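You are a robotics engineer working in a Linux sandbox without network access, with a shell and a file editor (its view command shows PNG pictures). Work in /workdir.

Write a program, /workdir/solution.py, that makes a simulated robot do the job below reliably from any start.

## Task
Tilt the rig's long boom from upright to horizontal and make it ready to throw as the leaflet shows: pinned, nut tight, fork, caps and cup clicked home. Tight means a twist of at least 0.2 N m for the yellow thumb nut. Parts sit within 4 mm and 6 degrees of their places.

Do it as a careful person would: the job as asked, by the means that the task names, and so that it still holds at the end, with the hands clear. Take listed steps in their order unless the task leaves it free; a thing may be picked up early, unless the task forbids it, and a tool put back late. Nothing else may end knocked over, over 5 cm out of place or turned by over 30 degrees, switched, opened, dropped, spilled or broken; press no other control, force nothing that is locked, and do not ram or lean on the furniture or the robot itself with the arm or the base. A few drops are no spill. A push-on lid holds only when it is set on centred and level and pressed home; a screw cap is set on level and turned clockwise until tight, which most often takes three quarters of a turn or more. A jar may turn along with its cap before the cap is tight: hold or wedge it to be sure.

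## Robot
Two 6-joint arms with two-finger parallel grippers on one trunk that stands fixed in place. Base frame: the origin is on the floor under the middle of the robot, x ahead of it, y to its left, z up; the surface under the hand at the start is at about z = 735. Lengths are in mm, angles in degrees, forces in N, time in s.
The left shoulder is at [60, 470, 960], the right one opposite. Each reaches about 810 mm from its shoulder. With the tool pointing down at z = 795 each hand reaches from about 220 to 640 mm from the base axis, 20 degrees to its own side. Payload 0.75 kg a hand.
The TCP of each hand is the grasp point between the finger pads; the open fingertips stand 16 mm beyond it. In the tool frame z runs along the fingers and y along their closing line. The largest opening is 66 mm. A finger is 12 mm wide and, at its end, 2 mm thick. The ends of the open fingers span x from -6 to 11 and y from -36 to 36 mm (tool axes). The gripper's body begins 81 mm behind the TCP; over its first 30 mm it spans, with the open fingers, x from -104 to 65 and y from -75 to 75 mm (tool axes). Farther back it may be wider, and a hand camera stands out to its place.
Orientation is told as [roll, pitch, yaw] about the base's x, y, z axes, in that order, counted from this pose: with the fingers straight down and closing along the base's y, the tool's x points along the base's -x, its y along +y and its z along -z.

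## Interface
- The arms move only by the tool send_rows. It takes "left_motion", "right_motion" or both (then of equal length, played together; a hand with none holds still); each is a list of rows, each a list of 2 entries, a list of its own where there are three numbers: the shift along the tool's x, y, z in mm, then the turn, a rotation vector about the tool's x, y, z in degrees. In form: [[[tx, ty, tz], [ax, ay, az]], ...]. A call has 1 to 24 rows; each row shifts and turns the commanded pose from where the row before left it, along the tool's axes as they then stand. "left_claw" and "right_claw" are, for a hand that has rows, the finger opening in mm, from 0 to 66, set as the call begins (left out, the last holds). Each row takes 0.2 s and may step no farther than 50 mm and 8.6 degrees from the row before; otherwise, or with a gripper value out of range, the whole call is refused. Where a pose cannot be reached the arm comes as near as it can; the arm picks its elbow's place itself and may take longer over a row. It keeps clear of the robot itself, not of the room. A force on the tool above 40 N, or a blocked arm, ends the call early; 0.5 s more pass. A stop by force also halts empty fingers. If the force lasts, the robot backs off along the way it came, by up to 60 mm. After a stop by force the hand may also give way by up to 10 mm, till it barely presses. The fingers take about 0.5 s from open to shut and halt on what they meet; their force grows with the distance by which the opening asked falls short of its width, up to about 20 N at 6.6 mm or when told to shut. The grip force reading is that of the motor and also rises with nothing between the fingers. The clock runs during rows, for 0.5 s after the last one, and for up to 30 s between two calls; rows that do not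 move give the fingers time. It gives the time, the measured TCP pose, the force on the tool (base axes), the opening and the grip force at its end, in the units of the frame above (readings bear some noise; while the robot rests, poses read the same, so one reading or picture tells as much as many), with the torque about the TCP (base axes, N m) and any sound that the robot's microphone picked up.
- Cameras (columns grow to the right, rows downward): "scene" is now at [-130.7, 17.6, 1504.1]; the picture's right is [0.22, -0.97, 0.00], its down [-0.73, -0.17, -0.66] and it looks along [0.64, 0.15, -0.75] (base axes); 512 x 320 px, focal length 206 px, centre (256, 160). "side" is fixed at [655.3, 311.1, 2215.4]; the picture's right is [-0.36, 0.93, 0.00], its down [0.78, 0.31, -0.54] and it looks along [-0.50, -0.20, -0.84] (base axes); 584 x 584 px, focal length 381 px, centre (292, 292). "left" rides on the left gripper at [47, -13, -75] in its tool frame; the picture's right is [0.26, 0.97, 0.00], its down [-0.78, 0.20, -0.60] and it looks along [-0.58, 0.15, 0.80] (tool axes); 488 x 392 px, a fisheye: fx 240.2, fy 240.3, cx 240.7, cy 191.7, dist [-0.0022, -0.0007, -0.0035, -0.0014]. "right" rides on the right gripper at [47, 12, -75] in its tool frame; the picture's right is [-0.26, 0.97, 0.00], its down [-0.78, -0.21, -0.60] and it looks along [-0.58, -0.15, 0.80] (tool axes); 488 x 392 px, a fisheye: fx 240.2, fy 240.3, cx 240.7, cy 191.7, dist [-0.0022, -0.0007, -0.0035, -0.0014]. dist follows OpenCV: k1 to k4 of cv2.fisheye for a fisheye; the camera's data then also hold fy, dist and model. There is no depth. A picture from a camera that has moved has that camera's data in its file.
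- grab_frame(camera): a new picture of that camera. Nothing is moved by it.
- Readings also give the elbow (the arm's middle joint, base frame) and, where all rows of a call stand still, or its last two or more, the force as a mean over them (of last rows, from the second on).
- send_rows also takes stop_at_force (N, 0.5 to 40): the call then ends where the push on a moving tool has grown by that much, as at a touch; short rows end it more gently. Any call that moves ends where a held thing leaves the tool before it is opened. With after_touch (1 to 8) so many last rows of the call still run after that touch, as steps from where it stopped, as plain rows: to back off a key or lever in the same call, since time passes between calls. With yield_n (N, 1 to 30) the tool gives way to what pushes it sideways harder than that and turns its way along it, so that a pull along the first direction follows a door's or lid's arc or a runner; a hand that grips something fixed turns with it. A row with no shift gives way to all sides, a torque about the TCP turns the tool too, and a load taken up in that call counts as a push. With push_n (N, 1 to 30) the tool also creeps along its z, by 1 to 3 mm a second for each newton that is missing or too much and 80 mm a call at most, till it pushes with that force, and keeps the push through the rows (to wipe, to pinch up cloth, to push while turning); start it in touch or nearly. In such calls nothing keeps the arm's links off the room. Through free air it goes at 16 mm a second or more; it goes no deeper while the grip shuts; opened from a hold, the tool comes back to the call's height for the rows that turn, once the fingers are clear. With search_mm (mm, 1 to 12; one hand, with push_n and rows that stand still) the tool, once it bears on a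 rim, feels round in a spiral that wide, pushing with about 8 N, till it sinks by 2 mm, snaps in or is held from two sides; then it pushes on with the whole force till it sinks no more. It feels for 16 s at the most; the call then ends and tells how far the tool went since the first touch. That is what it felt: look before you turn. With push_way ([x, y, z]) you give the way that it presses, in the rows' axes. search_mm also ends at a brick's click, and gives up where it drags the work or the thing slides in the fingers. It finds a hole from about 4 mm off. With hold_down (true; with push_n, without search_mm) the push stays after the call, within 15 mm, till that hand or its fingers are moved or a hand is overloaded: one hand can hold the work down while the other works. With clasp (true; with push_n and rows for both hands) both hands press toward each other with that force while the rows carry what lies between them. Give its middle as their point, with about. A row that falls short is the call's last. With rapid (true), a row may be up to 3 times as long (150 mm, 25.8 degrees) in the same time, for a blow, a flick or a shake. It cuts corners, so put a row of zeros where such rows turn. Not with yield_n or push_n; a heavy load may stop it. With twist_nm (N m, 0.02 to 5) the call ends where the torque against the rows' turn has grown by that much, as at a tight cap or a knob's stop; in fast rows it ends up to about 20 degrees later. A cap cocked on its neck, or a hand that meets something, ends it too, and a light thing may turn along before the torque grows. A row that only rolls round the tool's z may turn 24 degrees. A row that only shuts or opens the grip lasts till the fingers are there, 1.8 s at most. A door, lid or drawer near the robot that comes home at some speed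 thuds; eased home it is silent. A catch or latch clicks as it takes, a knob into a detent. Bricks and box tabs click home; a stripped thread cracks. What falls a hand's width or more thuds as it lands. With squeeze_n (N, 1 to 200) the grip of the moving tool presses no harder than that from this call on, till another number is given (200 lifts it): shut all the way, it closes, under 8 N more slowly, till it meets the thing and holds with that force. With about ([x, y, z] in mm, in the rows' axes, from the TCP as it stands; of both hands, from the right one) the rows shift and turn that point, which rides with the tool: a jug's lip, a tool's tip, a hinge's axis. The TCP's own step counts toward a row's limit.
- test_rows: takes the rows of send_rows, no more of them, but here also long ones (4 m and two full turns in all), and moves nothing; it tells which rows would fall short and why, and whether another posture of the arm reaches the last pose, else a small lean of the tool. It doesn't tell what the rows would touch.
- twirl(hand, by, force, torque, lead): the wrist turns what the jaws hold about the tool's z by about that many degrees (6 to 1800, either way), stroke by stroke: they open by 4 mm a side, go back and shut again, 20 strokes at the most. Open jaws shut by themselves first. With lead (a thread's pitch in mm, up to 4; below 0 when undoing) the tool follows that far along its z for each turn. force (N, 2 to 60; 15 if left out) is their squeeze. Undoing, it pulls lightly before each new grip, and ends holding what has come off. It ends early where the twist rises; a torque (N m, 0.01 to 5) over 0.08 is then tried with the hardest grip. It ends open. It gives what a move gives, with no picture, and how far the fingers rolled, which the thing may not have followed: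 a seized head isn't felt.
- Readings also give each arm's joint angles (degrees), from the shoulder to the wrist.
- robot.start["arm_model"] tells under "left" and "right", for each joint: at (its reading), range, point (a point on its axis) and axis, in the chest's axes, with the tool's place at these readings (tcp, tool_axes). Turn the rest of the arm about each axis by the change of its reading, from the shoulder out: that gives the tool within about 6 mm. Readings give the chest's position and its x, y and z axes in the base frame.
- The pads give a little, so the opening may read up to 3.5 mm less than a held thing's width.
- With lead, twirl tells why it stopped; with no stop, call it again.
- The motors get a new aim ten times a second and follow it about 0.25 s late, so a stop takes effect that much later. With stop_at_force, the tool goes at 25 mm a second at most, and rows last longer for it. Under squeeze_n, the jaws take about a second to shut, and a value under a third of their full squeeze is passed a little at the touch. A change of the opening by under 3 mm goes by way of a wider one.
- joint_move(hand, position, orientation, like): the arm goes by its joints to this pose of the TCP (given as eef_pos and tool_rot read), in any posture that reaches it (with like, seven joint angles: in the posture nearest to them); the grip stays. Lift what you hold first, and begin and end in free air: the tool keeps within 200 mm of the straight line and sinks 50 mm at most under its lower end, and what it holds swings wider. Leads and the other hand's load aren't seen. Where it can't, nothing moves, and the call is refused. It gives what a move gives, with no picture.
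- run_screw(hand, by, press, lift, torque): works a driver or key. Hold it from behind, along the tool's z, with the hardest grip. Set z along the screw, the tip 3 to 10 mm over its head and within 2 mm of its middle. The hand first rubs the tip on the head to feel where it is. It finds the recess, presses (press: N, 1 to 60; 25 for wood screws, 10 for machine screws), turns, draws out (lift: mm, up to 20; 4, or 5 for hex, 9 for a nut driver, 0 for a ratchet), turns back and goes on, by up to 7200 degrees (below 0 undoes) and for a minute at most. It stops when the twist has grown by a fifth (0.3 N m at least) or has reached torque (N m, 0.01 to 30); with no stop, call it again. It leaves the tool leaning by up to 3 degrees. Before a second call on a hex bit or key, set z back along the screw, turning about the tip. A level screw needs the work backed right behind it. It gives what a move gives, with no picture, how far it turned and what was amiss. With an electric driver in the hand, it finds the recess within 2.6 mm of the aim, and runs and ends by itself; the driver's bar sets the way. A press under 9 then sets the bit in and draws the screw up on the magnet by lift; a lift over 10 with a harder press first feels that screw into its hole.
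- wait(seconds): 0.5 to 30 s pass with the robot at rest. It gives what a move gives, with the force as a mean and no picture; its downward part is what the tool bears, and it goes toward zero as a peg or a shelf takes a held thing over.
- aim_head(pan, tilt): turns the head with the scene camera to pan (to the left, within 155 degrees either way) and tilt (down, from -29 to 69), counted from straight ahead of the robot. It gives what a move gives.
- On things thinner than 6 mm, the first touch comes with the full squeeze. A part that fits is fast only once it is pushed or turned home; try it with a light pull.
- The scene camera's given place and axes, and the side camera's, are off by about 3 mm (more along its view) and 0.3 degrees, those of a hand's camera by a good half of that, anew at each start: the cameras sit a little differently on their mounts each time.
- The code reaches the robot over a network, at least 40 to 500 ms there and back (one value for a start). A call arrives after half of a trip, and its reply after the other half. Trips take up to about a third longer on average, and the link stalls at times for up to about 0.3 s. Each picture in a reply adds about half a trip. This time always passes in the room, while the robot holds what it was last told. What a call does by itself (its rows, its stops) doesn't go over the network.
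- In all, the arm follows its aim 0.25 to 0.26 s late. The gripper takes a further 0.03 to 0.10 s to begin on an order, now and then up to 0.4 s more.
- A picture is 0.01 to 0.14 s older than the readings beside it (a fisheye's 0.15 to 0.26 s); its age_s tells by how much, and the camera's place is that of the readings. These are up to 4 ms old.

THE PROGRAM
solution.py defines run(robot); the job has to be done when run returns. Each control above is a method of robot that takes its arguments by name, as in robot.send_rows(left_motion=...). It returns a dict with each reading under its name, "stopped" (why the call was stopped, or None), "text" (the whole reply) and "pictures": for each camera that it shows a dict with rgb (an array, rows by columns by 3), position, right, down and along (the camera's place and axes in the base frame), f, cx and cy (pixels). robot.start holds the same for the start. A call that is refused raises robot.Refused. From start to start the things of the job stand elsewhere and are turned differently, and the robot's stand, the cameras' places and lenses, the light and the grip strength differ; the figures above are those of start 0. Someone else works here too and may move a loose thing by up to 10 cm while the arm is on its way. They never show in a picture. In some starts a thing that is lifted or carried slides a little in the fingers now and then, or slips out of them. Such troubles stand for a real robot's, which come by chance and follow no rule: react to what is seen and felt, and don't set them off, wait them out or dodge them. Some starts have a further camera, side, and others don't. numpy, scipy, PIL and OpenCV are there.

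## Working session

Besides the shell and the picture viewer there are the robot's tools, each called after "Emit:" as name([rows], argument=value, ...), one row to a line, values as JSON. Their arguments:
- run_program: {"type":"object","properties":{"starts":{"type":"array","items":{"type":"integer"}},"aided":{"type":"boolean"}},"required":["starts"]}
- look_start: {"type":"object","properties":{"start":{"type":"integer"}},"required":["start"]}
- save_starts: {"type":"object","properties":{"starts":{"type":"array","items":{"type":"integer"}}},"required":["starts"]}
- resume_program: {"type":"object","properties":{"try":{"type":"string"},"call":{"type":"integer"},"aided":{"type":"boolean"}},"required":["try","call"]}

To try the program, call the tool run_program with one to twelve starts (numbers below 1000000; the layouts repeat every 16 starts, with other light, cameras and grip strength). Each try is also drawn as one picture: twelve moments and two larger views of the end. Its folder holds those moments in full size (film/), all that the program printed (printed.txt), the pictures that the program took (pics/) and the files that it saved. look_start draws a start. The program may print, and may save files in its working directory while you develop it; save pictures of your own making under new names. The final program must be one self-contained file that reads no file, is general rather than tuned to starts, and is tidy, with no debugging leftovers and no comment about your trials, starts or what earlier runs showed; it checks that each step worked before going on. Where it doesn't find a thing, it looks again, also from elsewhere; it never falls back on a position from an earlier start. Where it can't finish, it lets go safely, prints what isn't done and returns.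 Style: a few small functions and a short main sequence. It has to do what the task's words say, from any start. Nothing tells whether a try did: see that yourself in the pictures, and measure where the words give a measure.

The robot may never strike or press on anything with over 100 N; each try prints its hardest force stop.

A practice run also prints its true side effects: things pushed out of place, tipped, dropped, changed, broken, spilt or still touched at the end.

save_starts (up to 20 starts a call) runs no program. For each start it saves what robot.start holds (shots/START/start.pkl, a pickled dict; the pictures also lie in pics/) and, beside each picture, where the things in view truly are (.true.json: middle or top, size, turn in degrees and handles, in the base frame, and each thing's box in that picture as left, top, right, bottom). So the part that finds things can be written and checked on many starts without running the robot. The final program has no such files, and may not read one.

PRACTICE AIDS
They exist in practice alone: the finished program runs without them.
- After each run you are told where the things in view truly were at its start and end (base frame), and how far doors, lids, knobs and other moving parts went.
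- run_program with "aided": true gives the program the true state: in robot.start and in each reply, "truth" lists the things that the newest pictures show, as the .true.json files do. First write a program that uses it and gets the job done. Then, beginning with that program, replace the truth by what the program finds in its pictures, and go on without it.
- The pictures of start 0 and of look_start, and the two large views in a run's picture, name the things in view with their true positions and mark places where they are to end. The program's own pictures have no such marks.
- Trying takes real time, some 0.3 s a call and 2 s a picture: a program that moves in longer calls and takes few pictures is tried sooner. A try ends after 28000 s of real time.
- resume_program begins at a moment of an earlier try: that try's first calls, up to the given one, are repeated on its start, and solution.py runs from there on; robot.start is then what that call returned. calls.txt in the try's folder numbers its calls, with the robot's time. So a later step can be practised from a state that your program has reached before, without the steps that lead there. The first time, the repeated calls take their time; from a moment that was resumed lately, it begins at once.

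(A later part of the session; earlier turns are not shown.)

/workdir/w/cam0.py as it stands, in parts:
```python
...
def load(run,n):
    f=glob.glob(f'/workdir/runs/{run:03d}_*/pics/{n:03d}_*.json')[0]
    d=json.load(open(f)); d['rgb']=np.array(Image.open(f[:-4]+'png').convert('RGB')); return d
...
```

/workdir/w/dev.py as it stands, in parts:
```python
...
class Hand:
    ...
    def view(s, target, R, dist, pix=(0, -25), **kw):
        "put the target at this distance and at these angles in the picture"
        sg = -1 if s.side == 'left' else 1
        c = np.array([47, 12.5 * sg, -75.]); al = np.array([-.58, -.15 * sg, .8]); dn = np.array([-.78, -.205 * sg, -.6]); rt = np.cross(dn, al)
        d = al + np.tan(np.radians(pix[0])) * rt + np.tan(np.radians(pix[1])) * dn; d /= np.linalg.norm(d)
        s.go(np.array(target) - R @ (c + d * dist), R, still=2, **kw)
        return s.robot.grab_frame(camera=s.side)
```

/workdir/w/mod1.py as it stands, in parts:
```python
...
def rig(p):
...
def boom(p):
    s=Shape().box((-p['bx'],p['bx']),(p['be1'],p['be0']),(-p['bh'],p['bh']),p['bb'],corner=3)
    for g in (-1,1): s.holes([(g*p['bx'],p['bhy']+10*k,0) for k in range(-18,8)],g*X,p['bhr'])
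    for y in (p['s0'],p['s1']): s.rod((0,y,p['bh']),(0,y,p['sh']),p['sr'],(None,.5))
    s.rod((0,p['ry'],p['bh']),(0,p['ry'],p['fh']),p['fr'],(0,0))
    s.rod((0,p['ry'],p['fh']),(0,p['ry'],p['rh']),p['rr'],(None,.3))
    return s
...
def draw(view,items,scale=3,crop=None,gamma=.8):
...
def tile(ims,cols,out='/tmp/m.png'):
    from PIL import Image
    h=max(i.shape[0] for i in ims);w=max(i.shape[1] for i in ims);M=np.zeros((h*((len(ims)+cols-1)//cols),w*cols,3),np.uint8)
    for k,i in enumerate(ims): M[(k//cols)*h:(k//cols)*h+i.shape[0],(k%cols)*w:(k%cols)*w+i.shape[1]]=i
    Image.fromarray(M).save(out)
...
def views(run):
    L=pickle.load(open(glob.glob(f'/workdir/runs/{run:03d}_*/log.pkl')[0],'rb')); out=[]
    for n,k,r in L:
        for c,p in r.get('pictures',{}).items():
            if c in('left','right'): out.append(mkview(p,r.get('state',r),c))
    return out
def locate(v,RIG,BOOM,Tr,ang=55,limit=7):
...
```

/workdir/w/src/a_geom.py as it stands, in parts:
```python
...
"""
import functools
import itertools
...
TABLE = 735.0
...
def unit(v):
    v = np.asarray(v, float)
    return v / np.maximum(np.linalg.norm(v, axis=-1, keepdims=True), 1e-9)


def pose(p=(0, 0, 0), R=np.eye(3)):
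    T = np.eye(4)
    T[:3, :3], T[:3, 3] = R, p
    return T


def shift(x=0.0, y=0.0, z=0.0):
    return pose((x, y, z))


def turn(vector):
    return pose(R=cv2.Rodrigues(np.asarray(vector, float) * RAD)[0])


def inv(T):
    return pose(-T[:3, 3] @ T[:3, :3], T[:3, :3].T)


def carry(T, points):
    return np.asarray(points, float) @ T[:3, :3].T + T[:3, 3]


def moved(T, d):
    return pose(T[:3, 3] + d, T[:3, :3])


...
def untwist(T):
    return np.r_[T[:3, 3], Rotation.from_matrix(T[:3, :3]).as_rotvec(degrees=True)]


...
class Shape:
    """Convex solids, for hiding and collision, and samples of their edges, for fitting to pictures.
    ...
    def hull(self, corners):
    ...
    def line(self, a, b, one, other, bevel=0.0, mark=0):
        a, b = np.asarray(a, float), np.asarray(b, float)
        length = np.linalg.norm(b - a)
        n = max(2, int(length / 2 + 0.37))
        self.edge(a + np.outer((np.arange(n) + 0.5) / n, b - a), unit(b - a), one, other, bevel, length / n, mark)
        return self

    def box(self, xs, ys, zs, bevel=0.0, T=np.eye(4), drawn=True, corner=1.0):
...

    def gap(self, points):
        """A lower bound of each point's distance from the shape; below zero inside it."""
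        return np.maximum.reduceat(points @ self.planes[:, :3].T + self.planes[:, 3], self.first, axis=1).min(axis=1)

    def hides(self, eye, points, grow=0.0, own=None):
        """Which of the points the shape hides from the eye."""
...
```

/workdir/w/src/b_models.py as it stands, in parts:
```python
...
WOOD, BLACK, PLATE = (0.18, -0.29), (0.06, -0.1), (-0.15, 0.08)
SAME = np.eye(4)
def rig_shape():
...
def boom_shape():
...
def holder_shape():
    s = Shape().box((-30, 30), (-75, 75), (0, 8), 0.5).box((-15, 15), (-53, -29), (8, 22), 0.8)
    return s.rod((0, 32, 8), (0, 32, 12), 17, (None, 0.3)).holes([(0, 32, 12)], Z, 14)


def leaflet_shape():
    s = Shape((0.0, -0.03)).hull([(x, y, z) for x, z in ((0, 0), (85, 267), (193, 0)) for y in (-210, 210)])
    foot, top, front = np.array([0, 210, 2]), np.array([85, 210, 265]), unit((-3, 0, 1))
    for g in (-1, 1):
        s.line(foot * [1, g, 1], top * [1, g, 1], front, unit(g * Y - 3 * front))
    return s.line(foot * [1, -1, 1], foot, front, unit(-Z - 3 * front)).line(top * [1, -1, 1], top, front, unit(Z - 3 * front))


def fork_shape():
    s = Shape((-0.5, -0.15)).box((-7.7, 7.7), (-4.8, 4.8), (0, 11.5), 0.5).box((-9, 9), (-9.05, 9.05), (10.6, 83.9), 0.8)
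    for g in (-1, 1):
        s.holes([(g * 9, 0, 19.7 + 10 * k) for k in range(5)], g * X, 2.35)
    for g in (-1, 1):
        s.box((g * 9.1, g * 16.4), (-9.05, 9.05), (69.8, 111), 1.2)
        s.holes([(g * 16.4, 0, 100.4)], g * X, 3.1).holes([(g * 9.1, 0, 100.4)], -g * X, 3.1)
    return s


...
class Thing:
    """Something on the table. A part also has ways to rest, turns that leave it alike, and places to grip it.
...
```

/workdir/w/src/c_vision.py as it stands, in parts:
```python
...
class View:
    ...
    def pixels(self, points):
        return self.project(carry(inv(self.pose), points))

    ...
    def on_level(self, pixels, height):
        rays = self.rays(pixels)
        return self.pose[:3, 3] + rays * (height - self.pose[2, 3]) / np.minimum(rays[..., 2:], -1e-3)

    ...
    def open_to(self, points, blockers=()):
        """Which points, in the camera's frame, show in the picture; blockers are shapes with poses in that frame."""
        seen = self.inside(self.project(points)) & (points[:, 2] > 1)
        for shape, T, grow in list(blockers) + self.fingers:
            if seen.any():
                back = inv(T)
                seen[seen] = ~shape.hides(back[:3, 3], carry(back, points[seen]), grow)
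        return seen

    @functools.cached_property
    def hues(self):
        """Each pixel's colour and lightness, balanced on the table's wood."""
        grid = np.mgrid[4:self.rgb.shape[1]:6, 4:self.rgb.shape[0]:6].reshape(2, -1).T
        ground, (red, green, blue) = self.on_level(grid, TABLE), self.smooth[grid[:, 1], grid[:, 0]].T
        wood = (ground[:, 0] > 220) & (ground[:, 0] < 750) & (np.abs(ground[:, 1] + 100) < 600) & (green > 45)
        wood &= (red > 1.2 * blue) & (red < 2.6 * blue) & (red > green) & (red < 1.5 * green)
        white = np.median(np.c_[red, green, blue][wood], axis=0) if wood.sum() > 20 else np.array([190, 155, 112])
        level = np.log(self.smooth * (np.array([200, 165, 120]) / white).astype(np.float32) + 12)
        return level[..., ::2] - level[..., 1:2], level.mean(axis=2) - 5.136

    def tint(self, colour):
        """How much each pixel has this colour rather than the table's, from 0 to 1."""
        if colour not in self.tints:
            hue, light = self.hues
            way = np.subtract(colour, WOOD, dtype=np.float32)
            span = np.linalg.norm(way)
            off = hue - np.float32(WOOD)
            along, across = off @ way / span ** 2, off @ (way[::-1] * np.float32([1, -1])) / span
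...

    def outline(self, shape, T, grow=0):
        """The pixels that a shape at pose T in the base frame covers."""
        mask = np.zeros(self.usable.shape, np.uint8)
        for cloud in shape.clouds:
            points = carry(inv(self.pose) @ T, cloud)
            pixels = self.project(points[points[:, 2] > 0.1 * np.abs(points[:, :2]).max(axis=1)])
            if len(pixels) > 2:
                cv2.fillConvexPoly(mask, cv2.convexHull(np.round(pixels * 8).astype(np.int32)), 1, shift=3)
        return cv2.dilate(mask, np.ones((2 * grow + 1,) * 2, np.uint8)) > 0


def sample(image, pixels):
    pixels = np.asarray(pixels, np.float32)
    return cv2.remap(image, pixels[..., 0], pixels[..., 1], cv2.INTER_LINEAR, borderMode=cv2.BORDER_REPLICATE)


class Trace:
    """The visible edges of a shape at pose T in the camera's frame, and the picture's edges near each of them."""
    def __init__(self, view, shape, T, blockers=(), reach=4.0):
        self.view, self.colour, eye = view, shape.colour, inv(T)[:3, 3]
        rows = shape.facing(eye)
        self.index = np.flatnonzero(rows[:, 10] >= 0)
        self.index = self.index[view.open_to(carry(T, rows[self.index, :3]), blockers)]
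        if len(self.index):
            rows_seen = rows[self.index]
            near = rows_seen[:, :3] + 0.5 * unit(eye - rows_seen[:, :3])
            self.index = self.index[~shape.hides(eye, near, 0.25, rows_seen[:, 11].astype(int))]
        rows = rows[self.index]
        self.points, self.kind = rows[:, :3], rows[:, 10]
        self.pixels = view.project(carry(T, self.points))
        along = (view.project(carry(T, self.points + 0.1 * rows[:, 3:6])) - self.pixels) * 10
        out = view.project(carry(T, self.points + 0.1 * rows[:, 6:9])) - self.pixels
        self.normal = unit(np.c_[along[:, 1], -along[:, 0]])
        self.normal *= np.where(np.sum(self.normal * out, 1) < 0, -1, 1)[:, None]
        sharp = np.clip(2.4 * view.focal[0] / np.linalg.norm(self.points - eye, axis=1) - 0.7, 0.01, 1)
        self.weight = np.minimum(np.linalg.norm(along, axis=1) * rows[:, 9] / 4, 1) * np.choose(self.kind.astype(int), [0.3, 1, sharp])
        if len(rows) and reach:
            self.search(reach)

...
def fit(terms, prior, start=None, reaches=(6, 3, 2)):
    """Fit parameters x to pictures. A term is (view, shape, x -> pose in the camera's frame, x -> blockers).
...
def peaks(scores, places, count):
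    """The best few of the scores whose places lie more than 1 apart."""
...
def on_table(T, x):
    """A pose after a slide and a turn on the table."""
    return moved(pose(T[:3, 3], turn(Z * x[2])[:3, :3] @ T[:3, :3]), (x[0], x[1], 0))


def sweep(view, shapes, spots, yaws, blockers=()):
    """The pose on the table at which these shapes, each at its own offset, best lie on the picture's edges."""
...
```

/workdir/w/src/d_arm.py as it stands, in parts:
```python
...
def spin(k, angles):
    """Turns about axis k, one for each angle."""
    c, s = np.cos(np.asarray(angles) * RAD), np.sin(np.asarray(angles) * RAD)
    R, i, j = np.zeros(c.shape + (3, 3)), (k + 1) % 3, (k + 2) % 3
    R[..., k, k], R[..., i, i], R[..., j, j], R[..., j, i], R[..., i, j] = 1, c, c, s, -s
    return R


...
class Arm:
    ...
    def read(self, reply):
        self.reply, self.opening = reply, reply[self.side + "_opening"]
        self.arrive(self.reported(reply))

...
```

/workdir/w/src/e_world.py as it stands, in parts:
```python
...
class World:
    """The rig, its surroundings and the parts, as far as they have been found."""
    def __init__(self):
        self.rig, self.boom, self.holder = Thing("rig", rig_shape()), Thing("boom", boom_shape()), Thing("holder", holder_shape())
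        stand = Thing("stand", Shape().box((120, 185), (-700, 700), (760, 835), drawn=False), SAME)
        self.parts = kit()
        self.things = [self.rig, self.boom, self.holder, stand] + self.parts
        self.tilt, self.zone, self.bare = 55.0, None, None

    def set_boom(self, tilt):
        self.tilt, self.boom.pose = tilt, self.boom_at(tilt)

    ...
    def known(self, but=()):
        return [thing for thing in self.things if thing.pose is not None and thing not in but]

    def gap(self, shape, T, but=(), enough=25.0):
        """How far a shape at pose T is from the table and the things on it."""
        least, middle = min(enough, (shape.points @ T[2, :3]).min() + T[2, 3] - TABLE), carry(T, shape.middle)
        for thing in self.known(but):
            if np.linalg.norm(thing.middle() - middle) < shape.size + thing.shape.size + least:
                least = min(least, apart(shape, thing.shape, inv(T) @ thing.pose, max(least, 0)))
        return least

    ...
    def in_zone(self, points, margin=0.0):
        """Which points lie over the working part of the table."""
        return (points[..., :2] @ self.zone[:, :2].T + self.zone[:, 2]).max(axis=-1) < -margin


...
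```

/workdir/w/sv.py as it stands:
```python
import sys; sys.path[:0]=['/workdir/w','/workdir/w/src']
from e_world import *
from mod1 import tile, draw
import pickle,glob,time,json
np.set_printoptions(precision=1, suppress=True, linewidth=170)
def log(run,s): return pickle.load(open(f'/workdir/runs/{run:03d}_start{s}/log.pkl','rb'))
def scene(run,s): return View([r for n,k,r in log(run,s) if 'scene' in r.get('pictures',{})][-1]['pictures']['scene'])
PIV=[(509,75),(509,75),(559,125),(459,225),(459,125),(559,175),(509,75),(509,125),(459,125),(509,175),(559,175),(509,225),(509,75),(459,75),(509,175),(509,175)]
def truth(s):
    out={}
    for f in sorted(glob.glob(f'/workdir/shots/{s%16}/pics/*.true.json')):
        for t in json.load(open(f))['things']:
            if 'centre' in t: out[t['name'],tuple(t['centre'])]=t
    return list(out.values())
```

View /tmp/m.png

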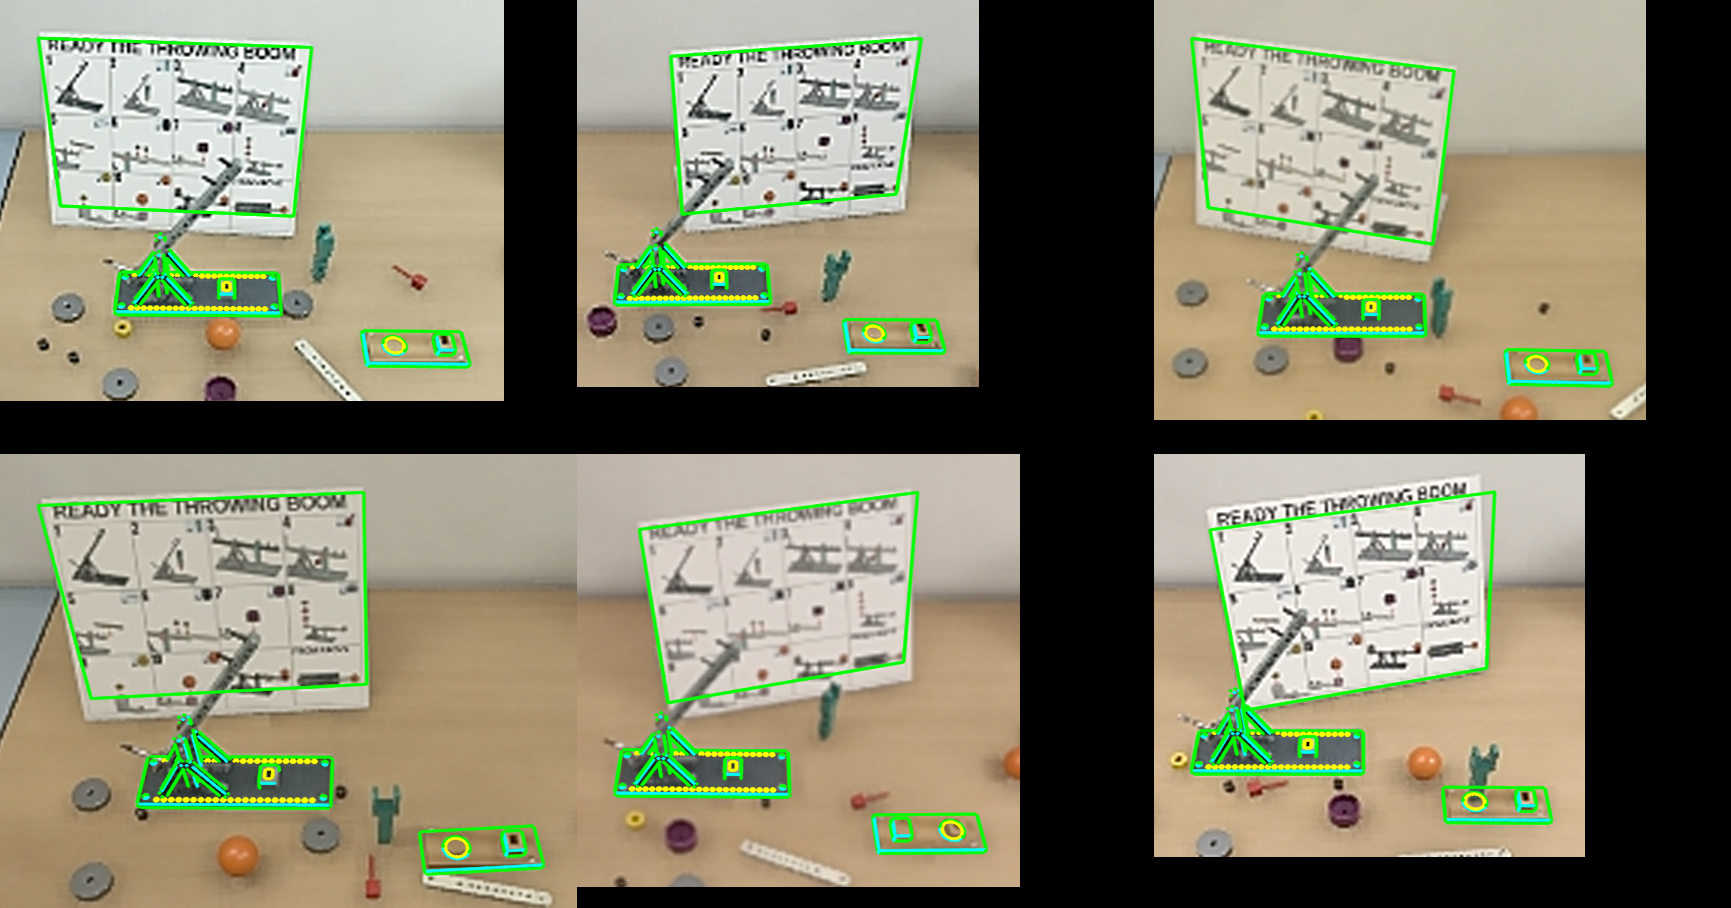

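```bash
cd /workdir/w; python - <<'E'
from sv import *
import mod1
W=World()
out=[]
for run,piv in ((3,(509,75)),(5,(459,125))):
    Tr=shift(*piv,TABLE); H=Tr@shift(-105,-380,0)
    for k,v in enumerate(mod1.views(run)):
        p=carry(inv(v.pose),H[:3,3][None]); 
        if v.open_to(p)[0]: out.append((np.linalg.norm(p),run,k,v,H))
out.sort(key=lambda o:o[0]); print([(int(o[0]),o[1],o[2]) for o in out[:8]])
ims=[]
for d,run,k,v,H in out[:3]:
    Tr=H@shift(105,380,0); r=mod1.locate(v,W.rig.shape,W.boom.shape,Tr)
    x,_,sh,am=fit([(v,W.holder.shape,lambda x:inv(v.pose)@on_table(H,x),lambda x:[])],(10,10,4),reaches=(12,6,3,2)); print(x,sh,r and r[2])
    ims.append(draw(v,[(W.holder.shape,inv(v.pose)@on_table(H,x),[])],4,14))
tile(ims,3)
E
```

```text
[(137, 5, 15), (142, 5, 17), (255, 5, 18), (401, 5, 0), (413, 3, 0), (478, 5, 10), (508, 3, 12), (510, 3, 11)]
[ 3.4 -6.3 -0.6] 0.41570054943171564 None
[ 0.8 -3.1 -0.2] 0.4884377905983122 0.9169611340560948
[0.1 0.4 0. ] 0.5571577156624562 0.8171430550887614
```

View /tmp/m.png

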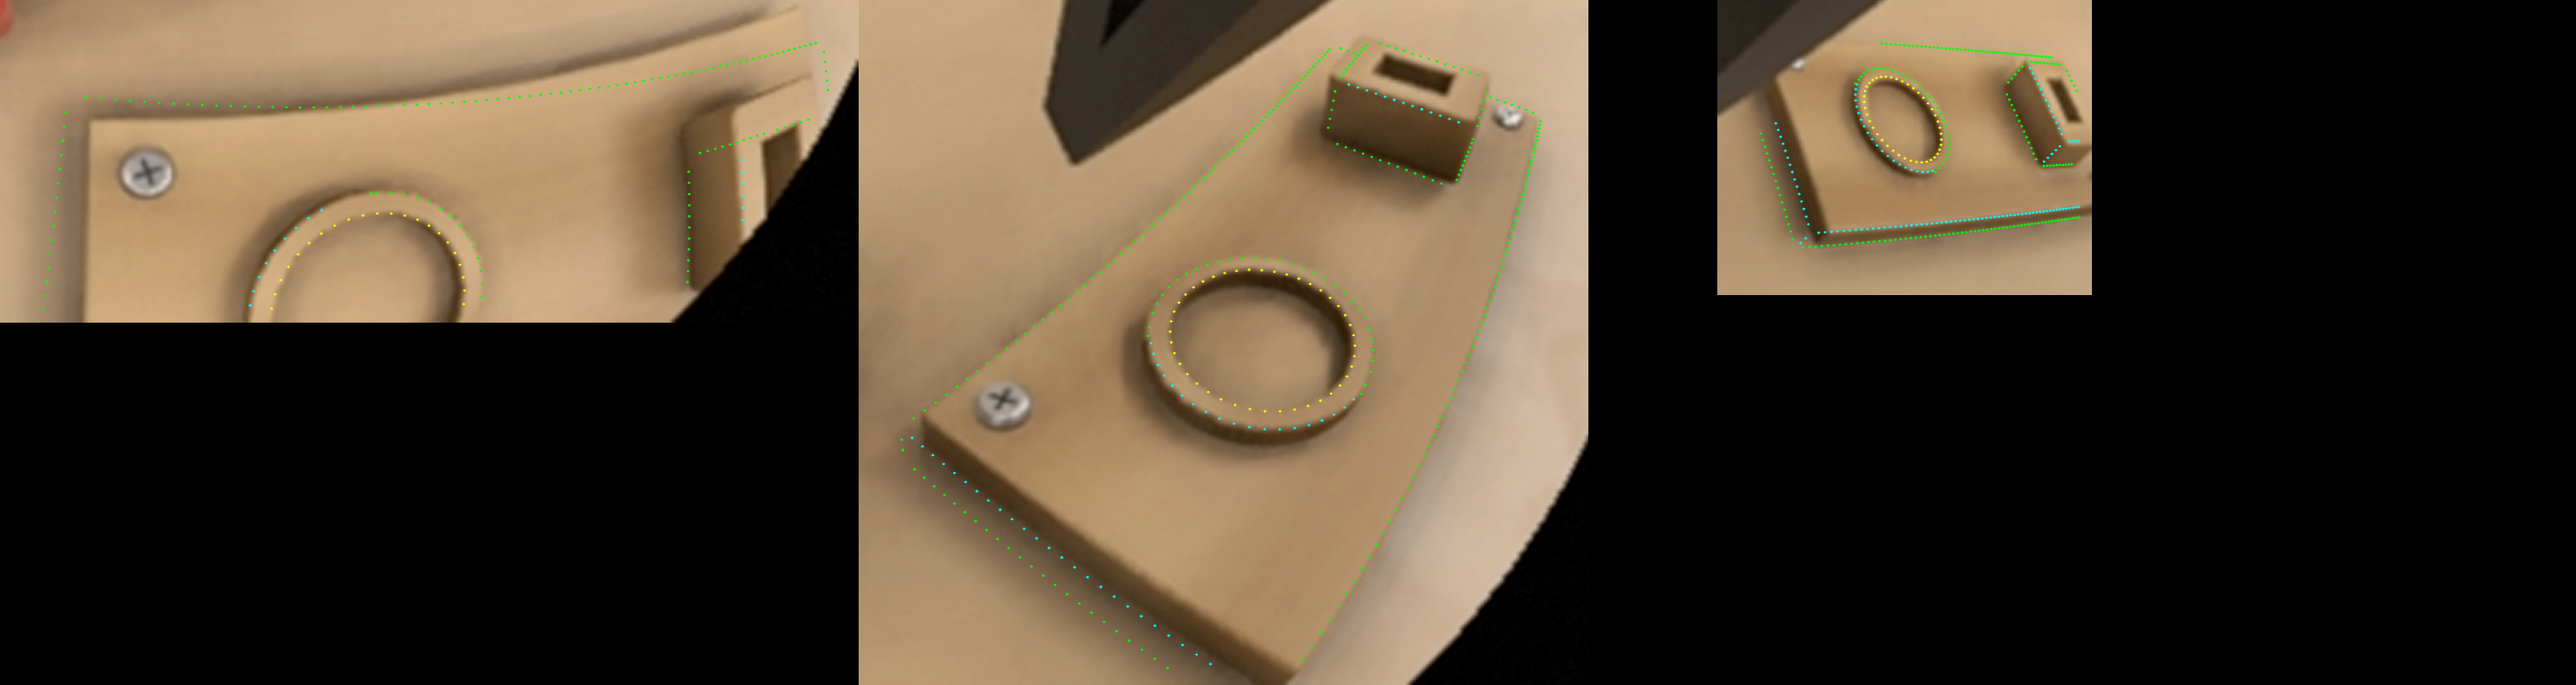

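```bash
cd /workdir/w; python - <<'E'
p='src/b_models.py'; s=open(p).read()
s=s.replace("Shape().box((-30, 30), (-75, 75), (0, 8), 0.5).box((-15, 15), (-53, -29), (8, 22), 0.8)","Shape().box((-29, 29), (-72, 69), (0, 8), 0.5).box((-16, 16), (-53, -29), (8, 23), 0.8)")
i,j=s.index("def leaflet_shape"),s.index("def fork_shape")
s=s[:i]+'''def leaflet_shape():
    s = Shape().hull([(x, y, z) for x, z in ((0, 0), (132, 267), (193, 0)) for y in (-210, 210)])
    foot, top, front = np.array([0, 210, 1]), np.array([66, 210, 133]), unit((-2, 0, 1))
    for g in (-1, 1):
        s.line(foot * [1, g, 1], top * [1, g, 1], front, unit(g * Y - 3 * front))
    return s.line(foot * [1, -1, 1], foot, front, unit(-Z - 3 * front))


'''+s[j:]
open(p,'w').write(s)
p='src/a_geom.py'; s=open(p).read()
s=s.replace('''    def gap(self, points):''','''    @functools.cached_property
    def inner(self):
        """Some points spread through the shape, well within its outline."""
        points = np.random.default_rng(0).uniform(self.low, self.high, (3000, 3))
        points = points[self.gap(points) < -1.2]
        chosen = [np.linalg.norm(points - self.middle, axis=1).argmin()]
        for _ in range(47):
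            chosen.append(np.linalg.norm(points[:, None] - points[chosen], axis=2).min(axis=1).argmax())
        return points[chosen]

    def gap(self, points):''')
open(p,'w').write(s)
p='src/c_vision.py'; s=open(p).read()
s=s.replace("(height - self.pose[2, 3]) / np.minimum","(height - self.pose[2, 3]) / np.minimum")
s=s.replace('''    def outline(self, shape, T, grow=0):''','''    def odd(self):
        """How unlike the table's wood each pixel is, from 0 to 1."""
        hue, light = self.hues
        off = hue - np.float32(WOOD)
        return np.clip(np.maximum(np.linalg.norm(off, axis=2) / 0.12 - 0.6, -light / 0.2 - 3), 0, 1)

    @functools.cached_property
    def free(self):
        """The pixels that the hand leaves free."""
        free = self.usable.copy()
        for shape, T, _ in self.fingers:
            free &= ~self.outline(shape, self.pose @ T, 2)
        return free

    def outline(self, shape, T, grow=0):''')
open(p,'w').write(s)
p='src/e_world.py'; s=open(p).read()
s=s.replace('''        self.rig, self.boom, self.holder = Thing("rig", rig_shape()), Thing("boom", boom_shape()), Thing("holder", holder_shape())
''','''        self.rig, self.boom = Thing("rig", rig_shape()), Thing("boom", boom_shape())
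        self.holder, self.leaflet = Thing("holder", holder_shape()), Thing("leaflet", leaflet_shape())
''').replace("self.holder, stand]","self.holder, self.leaflet, stand]")
s=s.replace('''    def gap(self, shape, T''','''    def blockers(self, camera, point, size, but=()):
        """The things that may hide what lies within size of a point, with their poses in the camera's frame."""
        eye, back = camera[:3, 3], inv(camera)
        sight = np.linspace(eye, point, 30)
        spare = size + np.linalg.norm(point - eye) / 58
        return [(thing.shape, back @ thing.pose, -0.3) for thing in self.known(but)
                if thing.shape.gap(carry(inv(thing.pose), sight)).min() < spare]

    def gap(self, shape, T''')
open(p,'w').write(s)
E
cat > src/f_see.py <<'E'
from e_world import *


# ---------------------------------------------------------------- finding things in pictures

def table_grid(step):
    return np.array([[(x, y, TABLE) for y in np.arange(-750, 750, step)] for x in np.arange(170, 800, step)])


def find_fixtures(world, view):
    """Find the table's top, the rig, the leaflet and the wooden holder in a picture from the head."""
    grid = table_grid(5)
    wood = sample(view.odd(), view.pixels(grid)) < 0.5
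    _, patches, sizes, _ = cv2.connectedComponentsWithStats(cv2.erode(wood.astype(np.uint8), np.ones((3, 3), np.uint8)))
    if len(sizes) < 2 or sizes[1:, 4].max() < 4000:
        return False
    world.zone = ConvexHull(grid[patches == 1 + sizes[1:, 4].argmax()][:, :2]).equations
    spots = table_grid(10).reshape(-1, 3)
    spots = spots[world.in_zone(spots, 40) & (np.abs(spots[:, 1]) < 450) & (spots[:, 0] < 700)]
    share, rig = sweep(view, [(world.rig.shape, SAME), (world.boom.shape, shift(z=100) @ turn(X * -world.tilt))], spots, range(-90, 91, 6))
    if share < 0.6:
        return False
    world.rig.pose, heading = rig, untwist(rig)[5]
    world.set_boom(world.tilt)
    spots = table_grid(7).reshape(-1, 3)
    spots, local = spots[world.in_zone(spots)], carry(inv(rig), spots[world.in_zone(spots)])
    plain = copy.copy(view)
    plain.smooth = np.dstack([view.odd() * 150 + 50] * 3)
    for thing, picture, where, least in ((world.leaflet, plain, (local[:, 0] > 40) & (np.abs(local[:, 1]) < 400), 0.5),
                                         (world.holder, view, (local[:, 0] < 100) & (np.abs(local[:, 1] + 400) < 170), 0.45)):
        share, T = sweep(picture, [(thing.shape, SAME)], spots[where], heading + np.arange(-40, 41, 4))
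        thing.pose = T if share > least else None
    return True


def cover(view, image, body, places):
    """The mean of the image over a body's points, for each place: a point and a turn about the upright."""
    points = body @ np.swapaxes(spin(2, places[:, 3]), 1, 2) + places[:, None, :3]
    return sample(image, view.pixels(points)).mean(axis=1)


def guesses(world, view, part, image, seed):
    """Poses in which the part covers the seed, and as much of its colour as it can."""
    rng, found, pixel = np.random.default_rng(0), [], view.pixels(seed)
    grounds = {world.ground(seed + d) for d in (0, 20 * X, -20 * X, -50 * X, 20 * Y, -20 * Y)}
    for rest, ground in itertools.product(part.rests, grounds):
        body, spins = carry(rest, part.shape.inner), part.round and abs(rest[2, 2]) > 0.9
        yaws = np.zeros(1) if spins else np.arange(0, 360, min(20, 500 / part.shape.size))
        places = view.on_level(pixel, ground + body[:, 2:]) - body @ np.swapaxes(spin(2, yaws), 1, 2)
        places = np.c_[places.reshape(-1, 3), np.repeat(yaws, len(body))]
        for k in peaks(cover(view, image, body, places), places / [40, 40, 1, 60], 1 if spins else 3):
            place = places[k]
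            for spread in (4, 2, 1):
                tried = place + rng.normal(size=(60, 4)) * spread * [1, 1, 0, 0 if spins else 50 / part.shape.size]
                scores = cover(view, image, body, tried)
                place = tried[np.argsort(-scores)[:5]].mean(axis=0)
            T = pose(place[:3]) @ turn(Z * place[3]) @ rest
            if world.ground(carry(T, part.shape.middle)) == ground:
                found.append((scores.max(), T))
    best = max([score for score, _ in found], default=0)
    return [T for score, T in found if score > max(0.8 * best, 0.3)]


def sharpness(view, point):
    """Pixels to the millimetre."""
    return view.focal[0] / np.linalg.norm(point - view.pose[:3, 3])


def judge(view, shape, T, blockers):
    """How well the picture bears out a shape at this pose in colour and edges, and how much of it shows."""
    local, scale = inv(view.pose) @ T, sharpness(view, carry(T, shape.middle))
    trace = Trace(view, shape, local, blockers, 2)
    rim = trace.weight * (trace.kind == 1)
    if rim.sum() < 1:
        return 0.0, 0.0
    inside, outside = sample(view.tint(shape.colour), trace.pixels + trace.normal * np.array(
        [-np.clip(2.2 * scale, 1, 4), np.clip(3 * scale, 1.5, 5)])[:, None, None])
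    return max(rim @ (inside - outside) / rim.sum(), 0) ** 0.5 * trace.share(local), trace.shown


def refine(world, view, part, T, but):
    """The pose on the table that fits the picture's edges, how well it is borne out, and how much of the part shows."""
    middle, back = carry(T, part.shape.middle), inv(view.pose)
    blockers, reach = world.blockers(view.pose, middle, part.shape.size, but), np.clip(4 * sharpness(view, middle), 2, 8)
    x = fit([(view, part.shape, lambda x: back @ on_table(T, x), lambda x: blockers)], (4, 4, 8), reaches=(round(reach), 2))[0]
    return (*judge(view, part.shape, on_table(T, x), blockers), on_table(T, x))


def sightings(world, view, alike):
    """Where loose parts of one kind show in a picture: merit and pose, the best first."""
    part, grid = alike[0], table_grid(2) + 7 * Z
    scale, tint = 0.3 * min(part.shape.size, 25), view.tint(part.shape.colour) * view.free
    spread = cv2.GaussianBlur(sample(np.pad(tint, 1), view.pixels(grid) + 1), (0, 0), scale / 2)
    tops = (spread > 0.25) & (spread == cv2.dilate(spread, np.ones((7, 7), np.uint8)))
    seeds = grid[tops][np.argsort(-spread[tops])]
    seeds = seeds[world.in_zone(seeds, -10) & (np.linalg.norm(seeds - world.rig.pose[:3, 3], axis=1) < 720)]
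    back, image, found, tried = inv(view.pose), cv2.GaussianBlur(tint + np.float32(0.45) * ~view.free, (0, 0), 0.8), [], []
    seeds = seeds[view.open_to(carry(back, seeds + 2 * unit(view.pose[:3, 3] - seeds)),
                               [(thing.shape, back @ thing.pose, 0.5) for thing in world.known(alike) if thing.fixed])]
    for seed in seeds:
        if len(tried) > len(alike) + 5 or any(np.linalg.norm(seed - other) < 0.6 * part.shape.size for other in tried) or any(
                part.shape.hides(carry(inv(T), view.pose[:3, 3]), carry(inv(T), [seed]), 2)[0] for _, T in found):
            continue
        tried.append(seed)
        fits = [refine(world, view, part, T, alike) for T in guesses(world, view, part, image, seed)]
        fits = [(quality * shown ** 0.3, shown, T) for quality, shown, T in fits if quality > 0.4 and shown > 0.35
                and world.gap(part.shape, moved(T, 2 * Z), [thing for thing in world.things if not thing.fixed], 0) > -4]
        if fits:
            quality, shown, T = max(fits, key=lambda one: one[0])
            found.append((quality ** 2 * shown * min(sharpness(view, T[:3, 3]), 1.5), T))
    return sorted(found, key=lambda one: -one[0])
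E
python - <<'E'
p='/workdir/w/src/a_geom.py'; s=open(p).read()
s=s.replace("import functools","import copy\nimport functools"); open(p,'w').write(s)
p='/workdir/w/src/c_vision.py'; s=open(p).read()
old=s[s.index("        self.index = np.flatnonzero"):s.index("        self.points, self.kind")]
new='''        rows = rows[rows[:, 10] >= 0]
        rows = rows[~shape.hides(eye, rows[:, :3] + 0.5 * unit(eye - rows[:, :3]), 0.25, rows[:, 11].astype(int))]
        seen = view.open_to(carry(T, rows[:, :3]), blockers)
        rows, self.shown = rows[seen], seen.sum() / max(len(seen), 1)
'''
s=s.replace(old,new); open(p,'w').write(s)
E
sed -i 's/from e_world import/from f_see import/' sv.py
cat >> sv.py <<'E'
NAMES={'trigger pin':'pin','boom extension':'extension','throwing ball':'ball','counterweight disc':'disc','fork post':'fork','locking cap':'cap','ball cup':'cup','yellow thumb nut':'nut'}
def true_parts(s,W):
    "truth in the world's frame"
    F=W.rig.pose@shift(-PIV[s%16][0],-PIV[s%16][1],-TABLE)
    return [(NAMES[t['name']],carry(F,t['centre']),t['yaw']) for t in truth(s) if t['name'] in NAMES]
E
cat > /tmp/a.py <<'E'
from sv import *
ims=[]
for s in range(8):
    W=World(); v=scene(7,s); t=time.time(); ok=find_fixtures(W,v); t1=time.time()
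    pickle.dump((W.rig.pose,W.leaflet.pose,W.holder.pose,W.zone),open(f'/tmp/W{s}.pkl','wb'))
    print(s,ok,untwist(W.rig.pose)[[0,1,5]],untwist(W.leaflet.pose)[[0,1,5]],untwist(inv(W.rig.pose)@W.holder.pose)[[0,1,5]],'%.1f'%(t1-t),[ (x['centre'],x['yaw']) for x in truth(s) if 'boom leaf' in x['name']])
    B=inv(v.pose); items=[(x.shape,B@x.pose,[]) for x in (W.leaflet,)]; tp=true_parts(s,W); o=''
    for name in dict.fromkeys(p.name for p in W.parts):
        alike=[p for p in W.parts if p.name==name]; o+=' '+name
        for m,T in sightings(W,v,alike):
            c=carry(T,alike[0].shape.middle); d=min([np.linalg.norm(c-q) for n,q,y in tp if n==name],default=-1)
            o+=' %.2f:%d'%(np.sqrt(m/sharpness(v,c)),d); items.append((alike[0].shape,B@T,[]))
    print('   ',o,'%.1f'%(time.time()-t1)); ims.append(draw(v,items,3,8))
tile(ims[:6],3)
E
python - < /tmp/a.py
```

```text
0 True [513.   75.5  -0.5] [657.4  68.2  -4. ] [-106.7 -379.     1.1] 6.9 [([747.0, 61.0, 868.0], -94.0)]
     fork 0.59:68 pin 0.52:3 0.52:327 0.51:233 extension cap cup 0.74:2 disc 0.66:1 0.65:1 0.53:3 0.45:486 nut 0.67:1 ball 0.82:4 10.1
1 True [506.7  79.3   0.2] [ 660.2 -165.8    7.7] [-112.  -375.    -0.9] 5.8 []
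     fork 0.58:0 pin 0.60:1 0.48:402 0.49:503 extension cap 0.66:512 0.61:553 0.39:111 cup 0.70:2 disc 0.67:2 0.64:2 0.66:4 0.48:699 0.40:690 nut 0.56:3 ball 0.80:3 8.0
2 True [557.9 126.1  -0.1] [725.  133.9 -13.1] [-106.  -377.1   -0.5] 6.5 []
     fork 0.50:70 pin 0.49:0 0.44:381 extension 0.83:3 cap 0.64:1 0.47:311 cup 0.64:1 disc 0.63:0 0.60:0 0.57:0 nut 0.52:7 ball 0.83:4 10.3
3 True [458.  219.5  -0.4] [586.  190.3   3.8] [-108.2 -379.2    3.6] 7.5 [([681.0, 204.0, 868.0], -86.0)]
     fork 0.42:54 pin 0.63:1 0.53:370 0.47:470 extension cap cup 0.64:0 disc 0.61:1 0.61:0 0.60:1 nut ball 0.82:4 10.8
4 True [448.9 121.2  -0.1] [601.8 -78.3  12.7] [-109.3 -373.4    1.7] 7.6 []
     fork 0.50:2 pin 0.42:1 extension cap cup 0.62:1 disc 0.61:3 0.60:2 0.47:3 0.42:686 nut 0.56:2 ball 0.74:4 11.5
5 True [556.5 172.   -0. ] [697.2 -23.6  13.9] [-103.8 -374.9   -0.9] 6.5 []
     fork 0.43:3 pin 0.56:1 0.50:553 0.50:654 extension 0.69:8 cap 0.88:1 0.58:548 cup 0.64:2 disc 0.63:2 0.64:3 0.60:3 nut 0.58:8 ball 0.82:5 10.6
6 True [502.4  79.3  -0. ] [623.4  16.4  10.4] [-106.6 -374.1   -0.7] 7.1 [([725.0, 29.0, 868.0], -80.0)]
     fork 0.47:64 pin 0.52:1 0.45:367 0.41:467 extension 0.73:4 cap 0.64:425 0.46:276 0.41:225 cup 0.70:1 disc 0.66:2 0.65:2 0.65:2 0.42:626 nut 0.59:1 ball 0.66:5 11.3
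7 True [514.6 123.1   0.1] [694.2  -3.4   4.8] [-109.4 -379.4    0.1] 6.5 []
     fork 0.58:66 pin 0.52:1 0.42:424 extension 0.72:3 cap cup 0.63:2 disc 0.62:1 0.62:2 0.59:0 nut 0.62:0 ball 0.76:4 10.5
```

```bash
cd /workdir/w; cat > /tmp/b.py <<'E'
from sv import *
import cProfile,pstats
def world(s):
    W=World(); W.rig.pose,W.leaflet.pose,W.holder.pose,W.zone=pickle.load(open(f'/tmp/W{s}.pkl','rb')); W.set_boom(55); return W
W=world(0); v=scene(7,0)
for p in W.parts: p.shape.inner
def go():
    for name in dict.fromkeys(p.name for p in W.parts): sightings(W,v,[p for p in W.parts if p.name==name])
cProfile.run('go()','/tmp/prof'); pstats.Stats('/tmp/prof').sort_stats('cumtime').print_stats(16)
ims=[]
for s in (0,1,3,4):
    v=scene(7,s); row=[v.rgb.astype(np.uint8)]+[np.dstack([(v.tint(c)*255).astype(np.uint8)]*3) for c in ((0.04,-0.11),BLACK,(0.18,-1.05))]
    ims+=[cv2.resize(i[90:210,160:390],None,fx=2,fy=2,interpolation=cv2.INTER_NEAREST) for i in row]
tile(ims,4)
E
python - < /tmp/b.py | cut -c1-130 | grep -v '^$'; env | grep -i thread; nproc
```

```text
Mon Dec 21 18:46:09 2026    /tmp/prof
         797782 function calls in 10.855 seconds
   Ordered by: cumulative time
   List reduced from 240 to 16 due to restriction <16>
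   ncalls  tottime  percall  cumtime  percall filename:lineno(function)
        1    0.000    0.000   10.874   10.874 {built-in method builtins.exec}
        1    0.000    0.000   10.874   10.874 <string>:1(<module>)
        1    0.002    0.002   10.874   10.874 <stdin>:7(go)
        8    0.076    0.009   10.872    1.359 /workdir/w/src/f_see.py:89(sightings)
      149    0.009    0.000    4.490    0.030 /workdir/w/src/f_see.py:81(refine)
        8    0.839    0.105    3.858    0.482 /workdir/w/src/f_see.py:6(table_grid)
      149    0.151    0.001    3.353    0.023 /workdir/w/src/c_vision.py:183(fit)
    25480    3.033    0.000    3.033    0.000 {built-in method numpy.array}
      447    0.146    0.000    2.381    0.005 /workdir/w/src/c_vision.py:124(__init__)
       31    0.081    0.003    1.888    0.061 /workdir/w/src/f_see.py:42(guesses)
      736    0.391    0.001    1.599    0.002 /workdir/w/src/f_see.py:36(cover)
      775    0.009    0.000    1.126    0.001 /workdir/w/src/c_vision.py:32(pixels)
     1490    0.256    0.000    1.034    0.001 /workdir/w/src/c_vision.py:165(misfit)
      149    0.018    0.000    0.955    0.006 /workdir/w/src/f_see.py:69(judge)
     8531    0.829    0.000    0.829    0.000 /workdir/w/src/c_vision.py:24(project)
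      447    0.125    0.000    0.741    0.002 /workdir/w/src/a_geom.py:191(facing)
2
```

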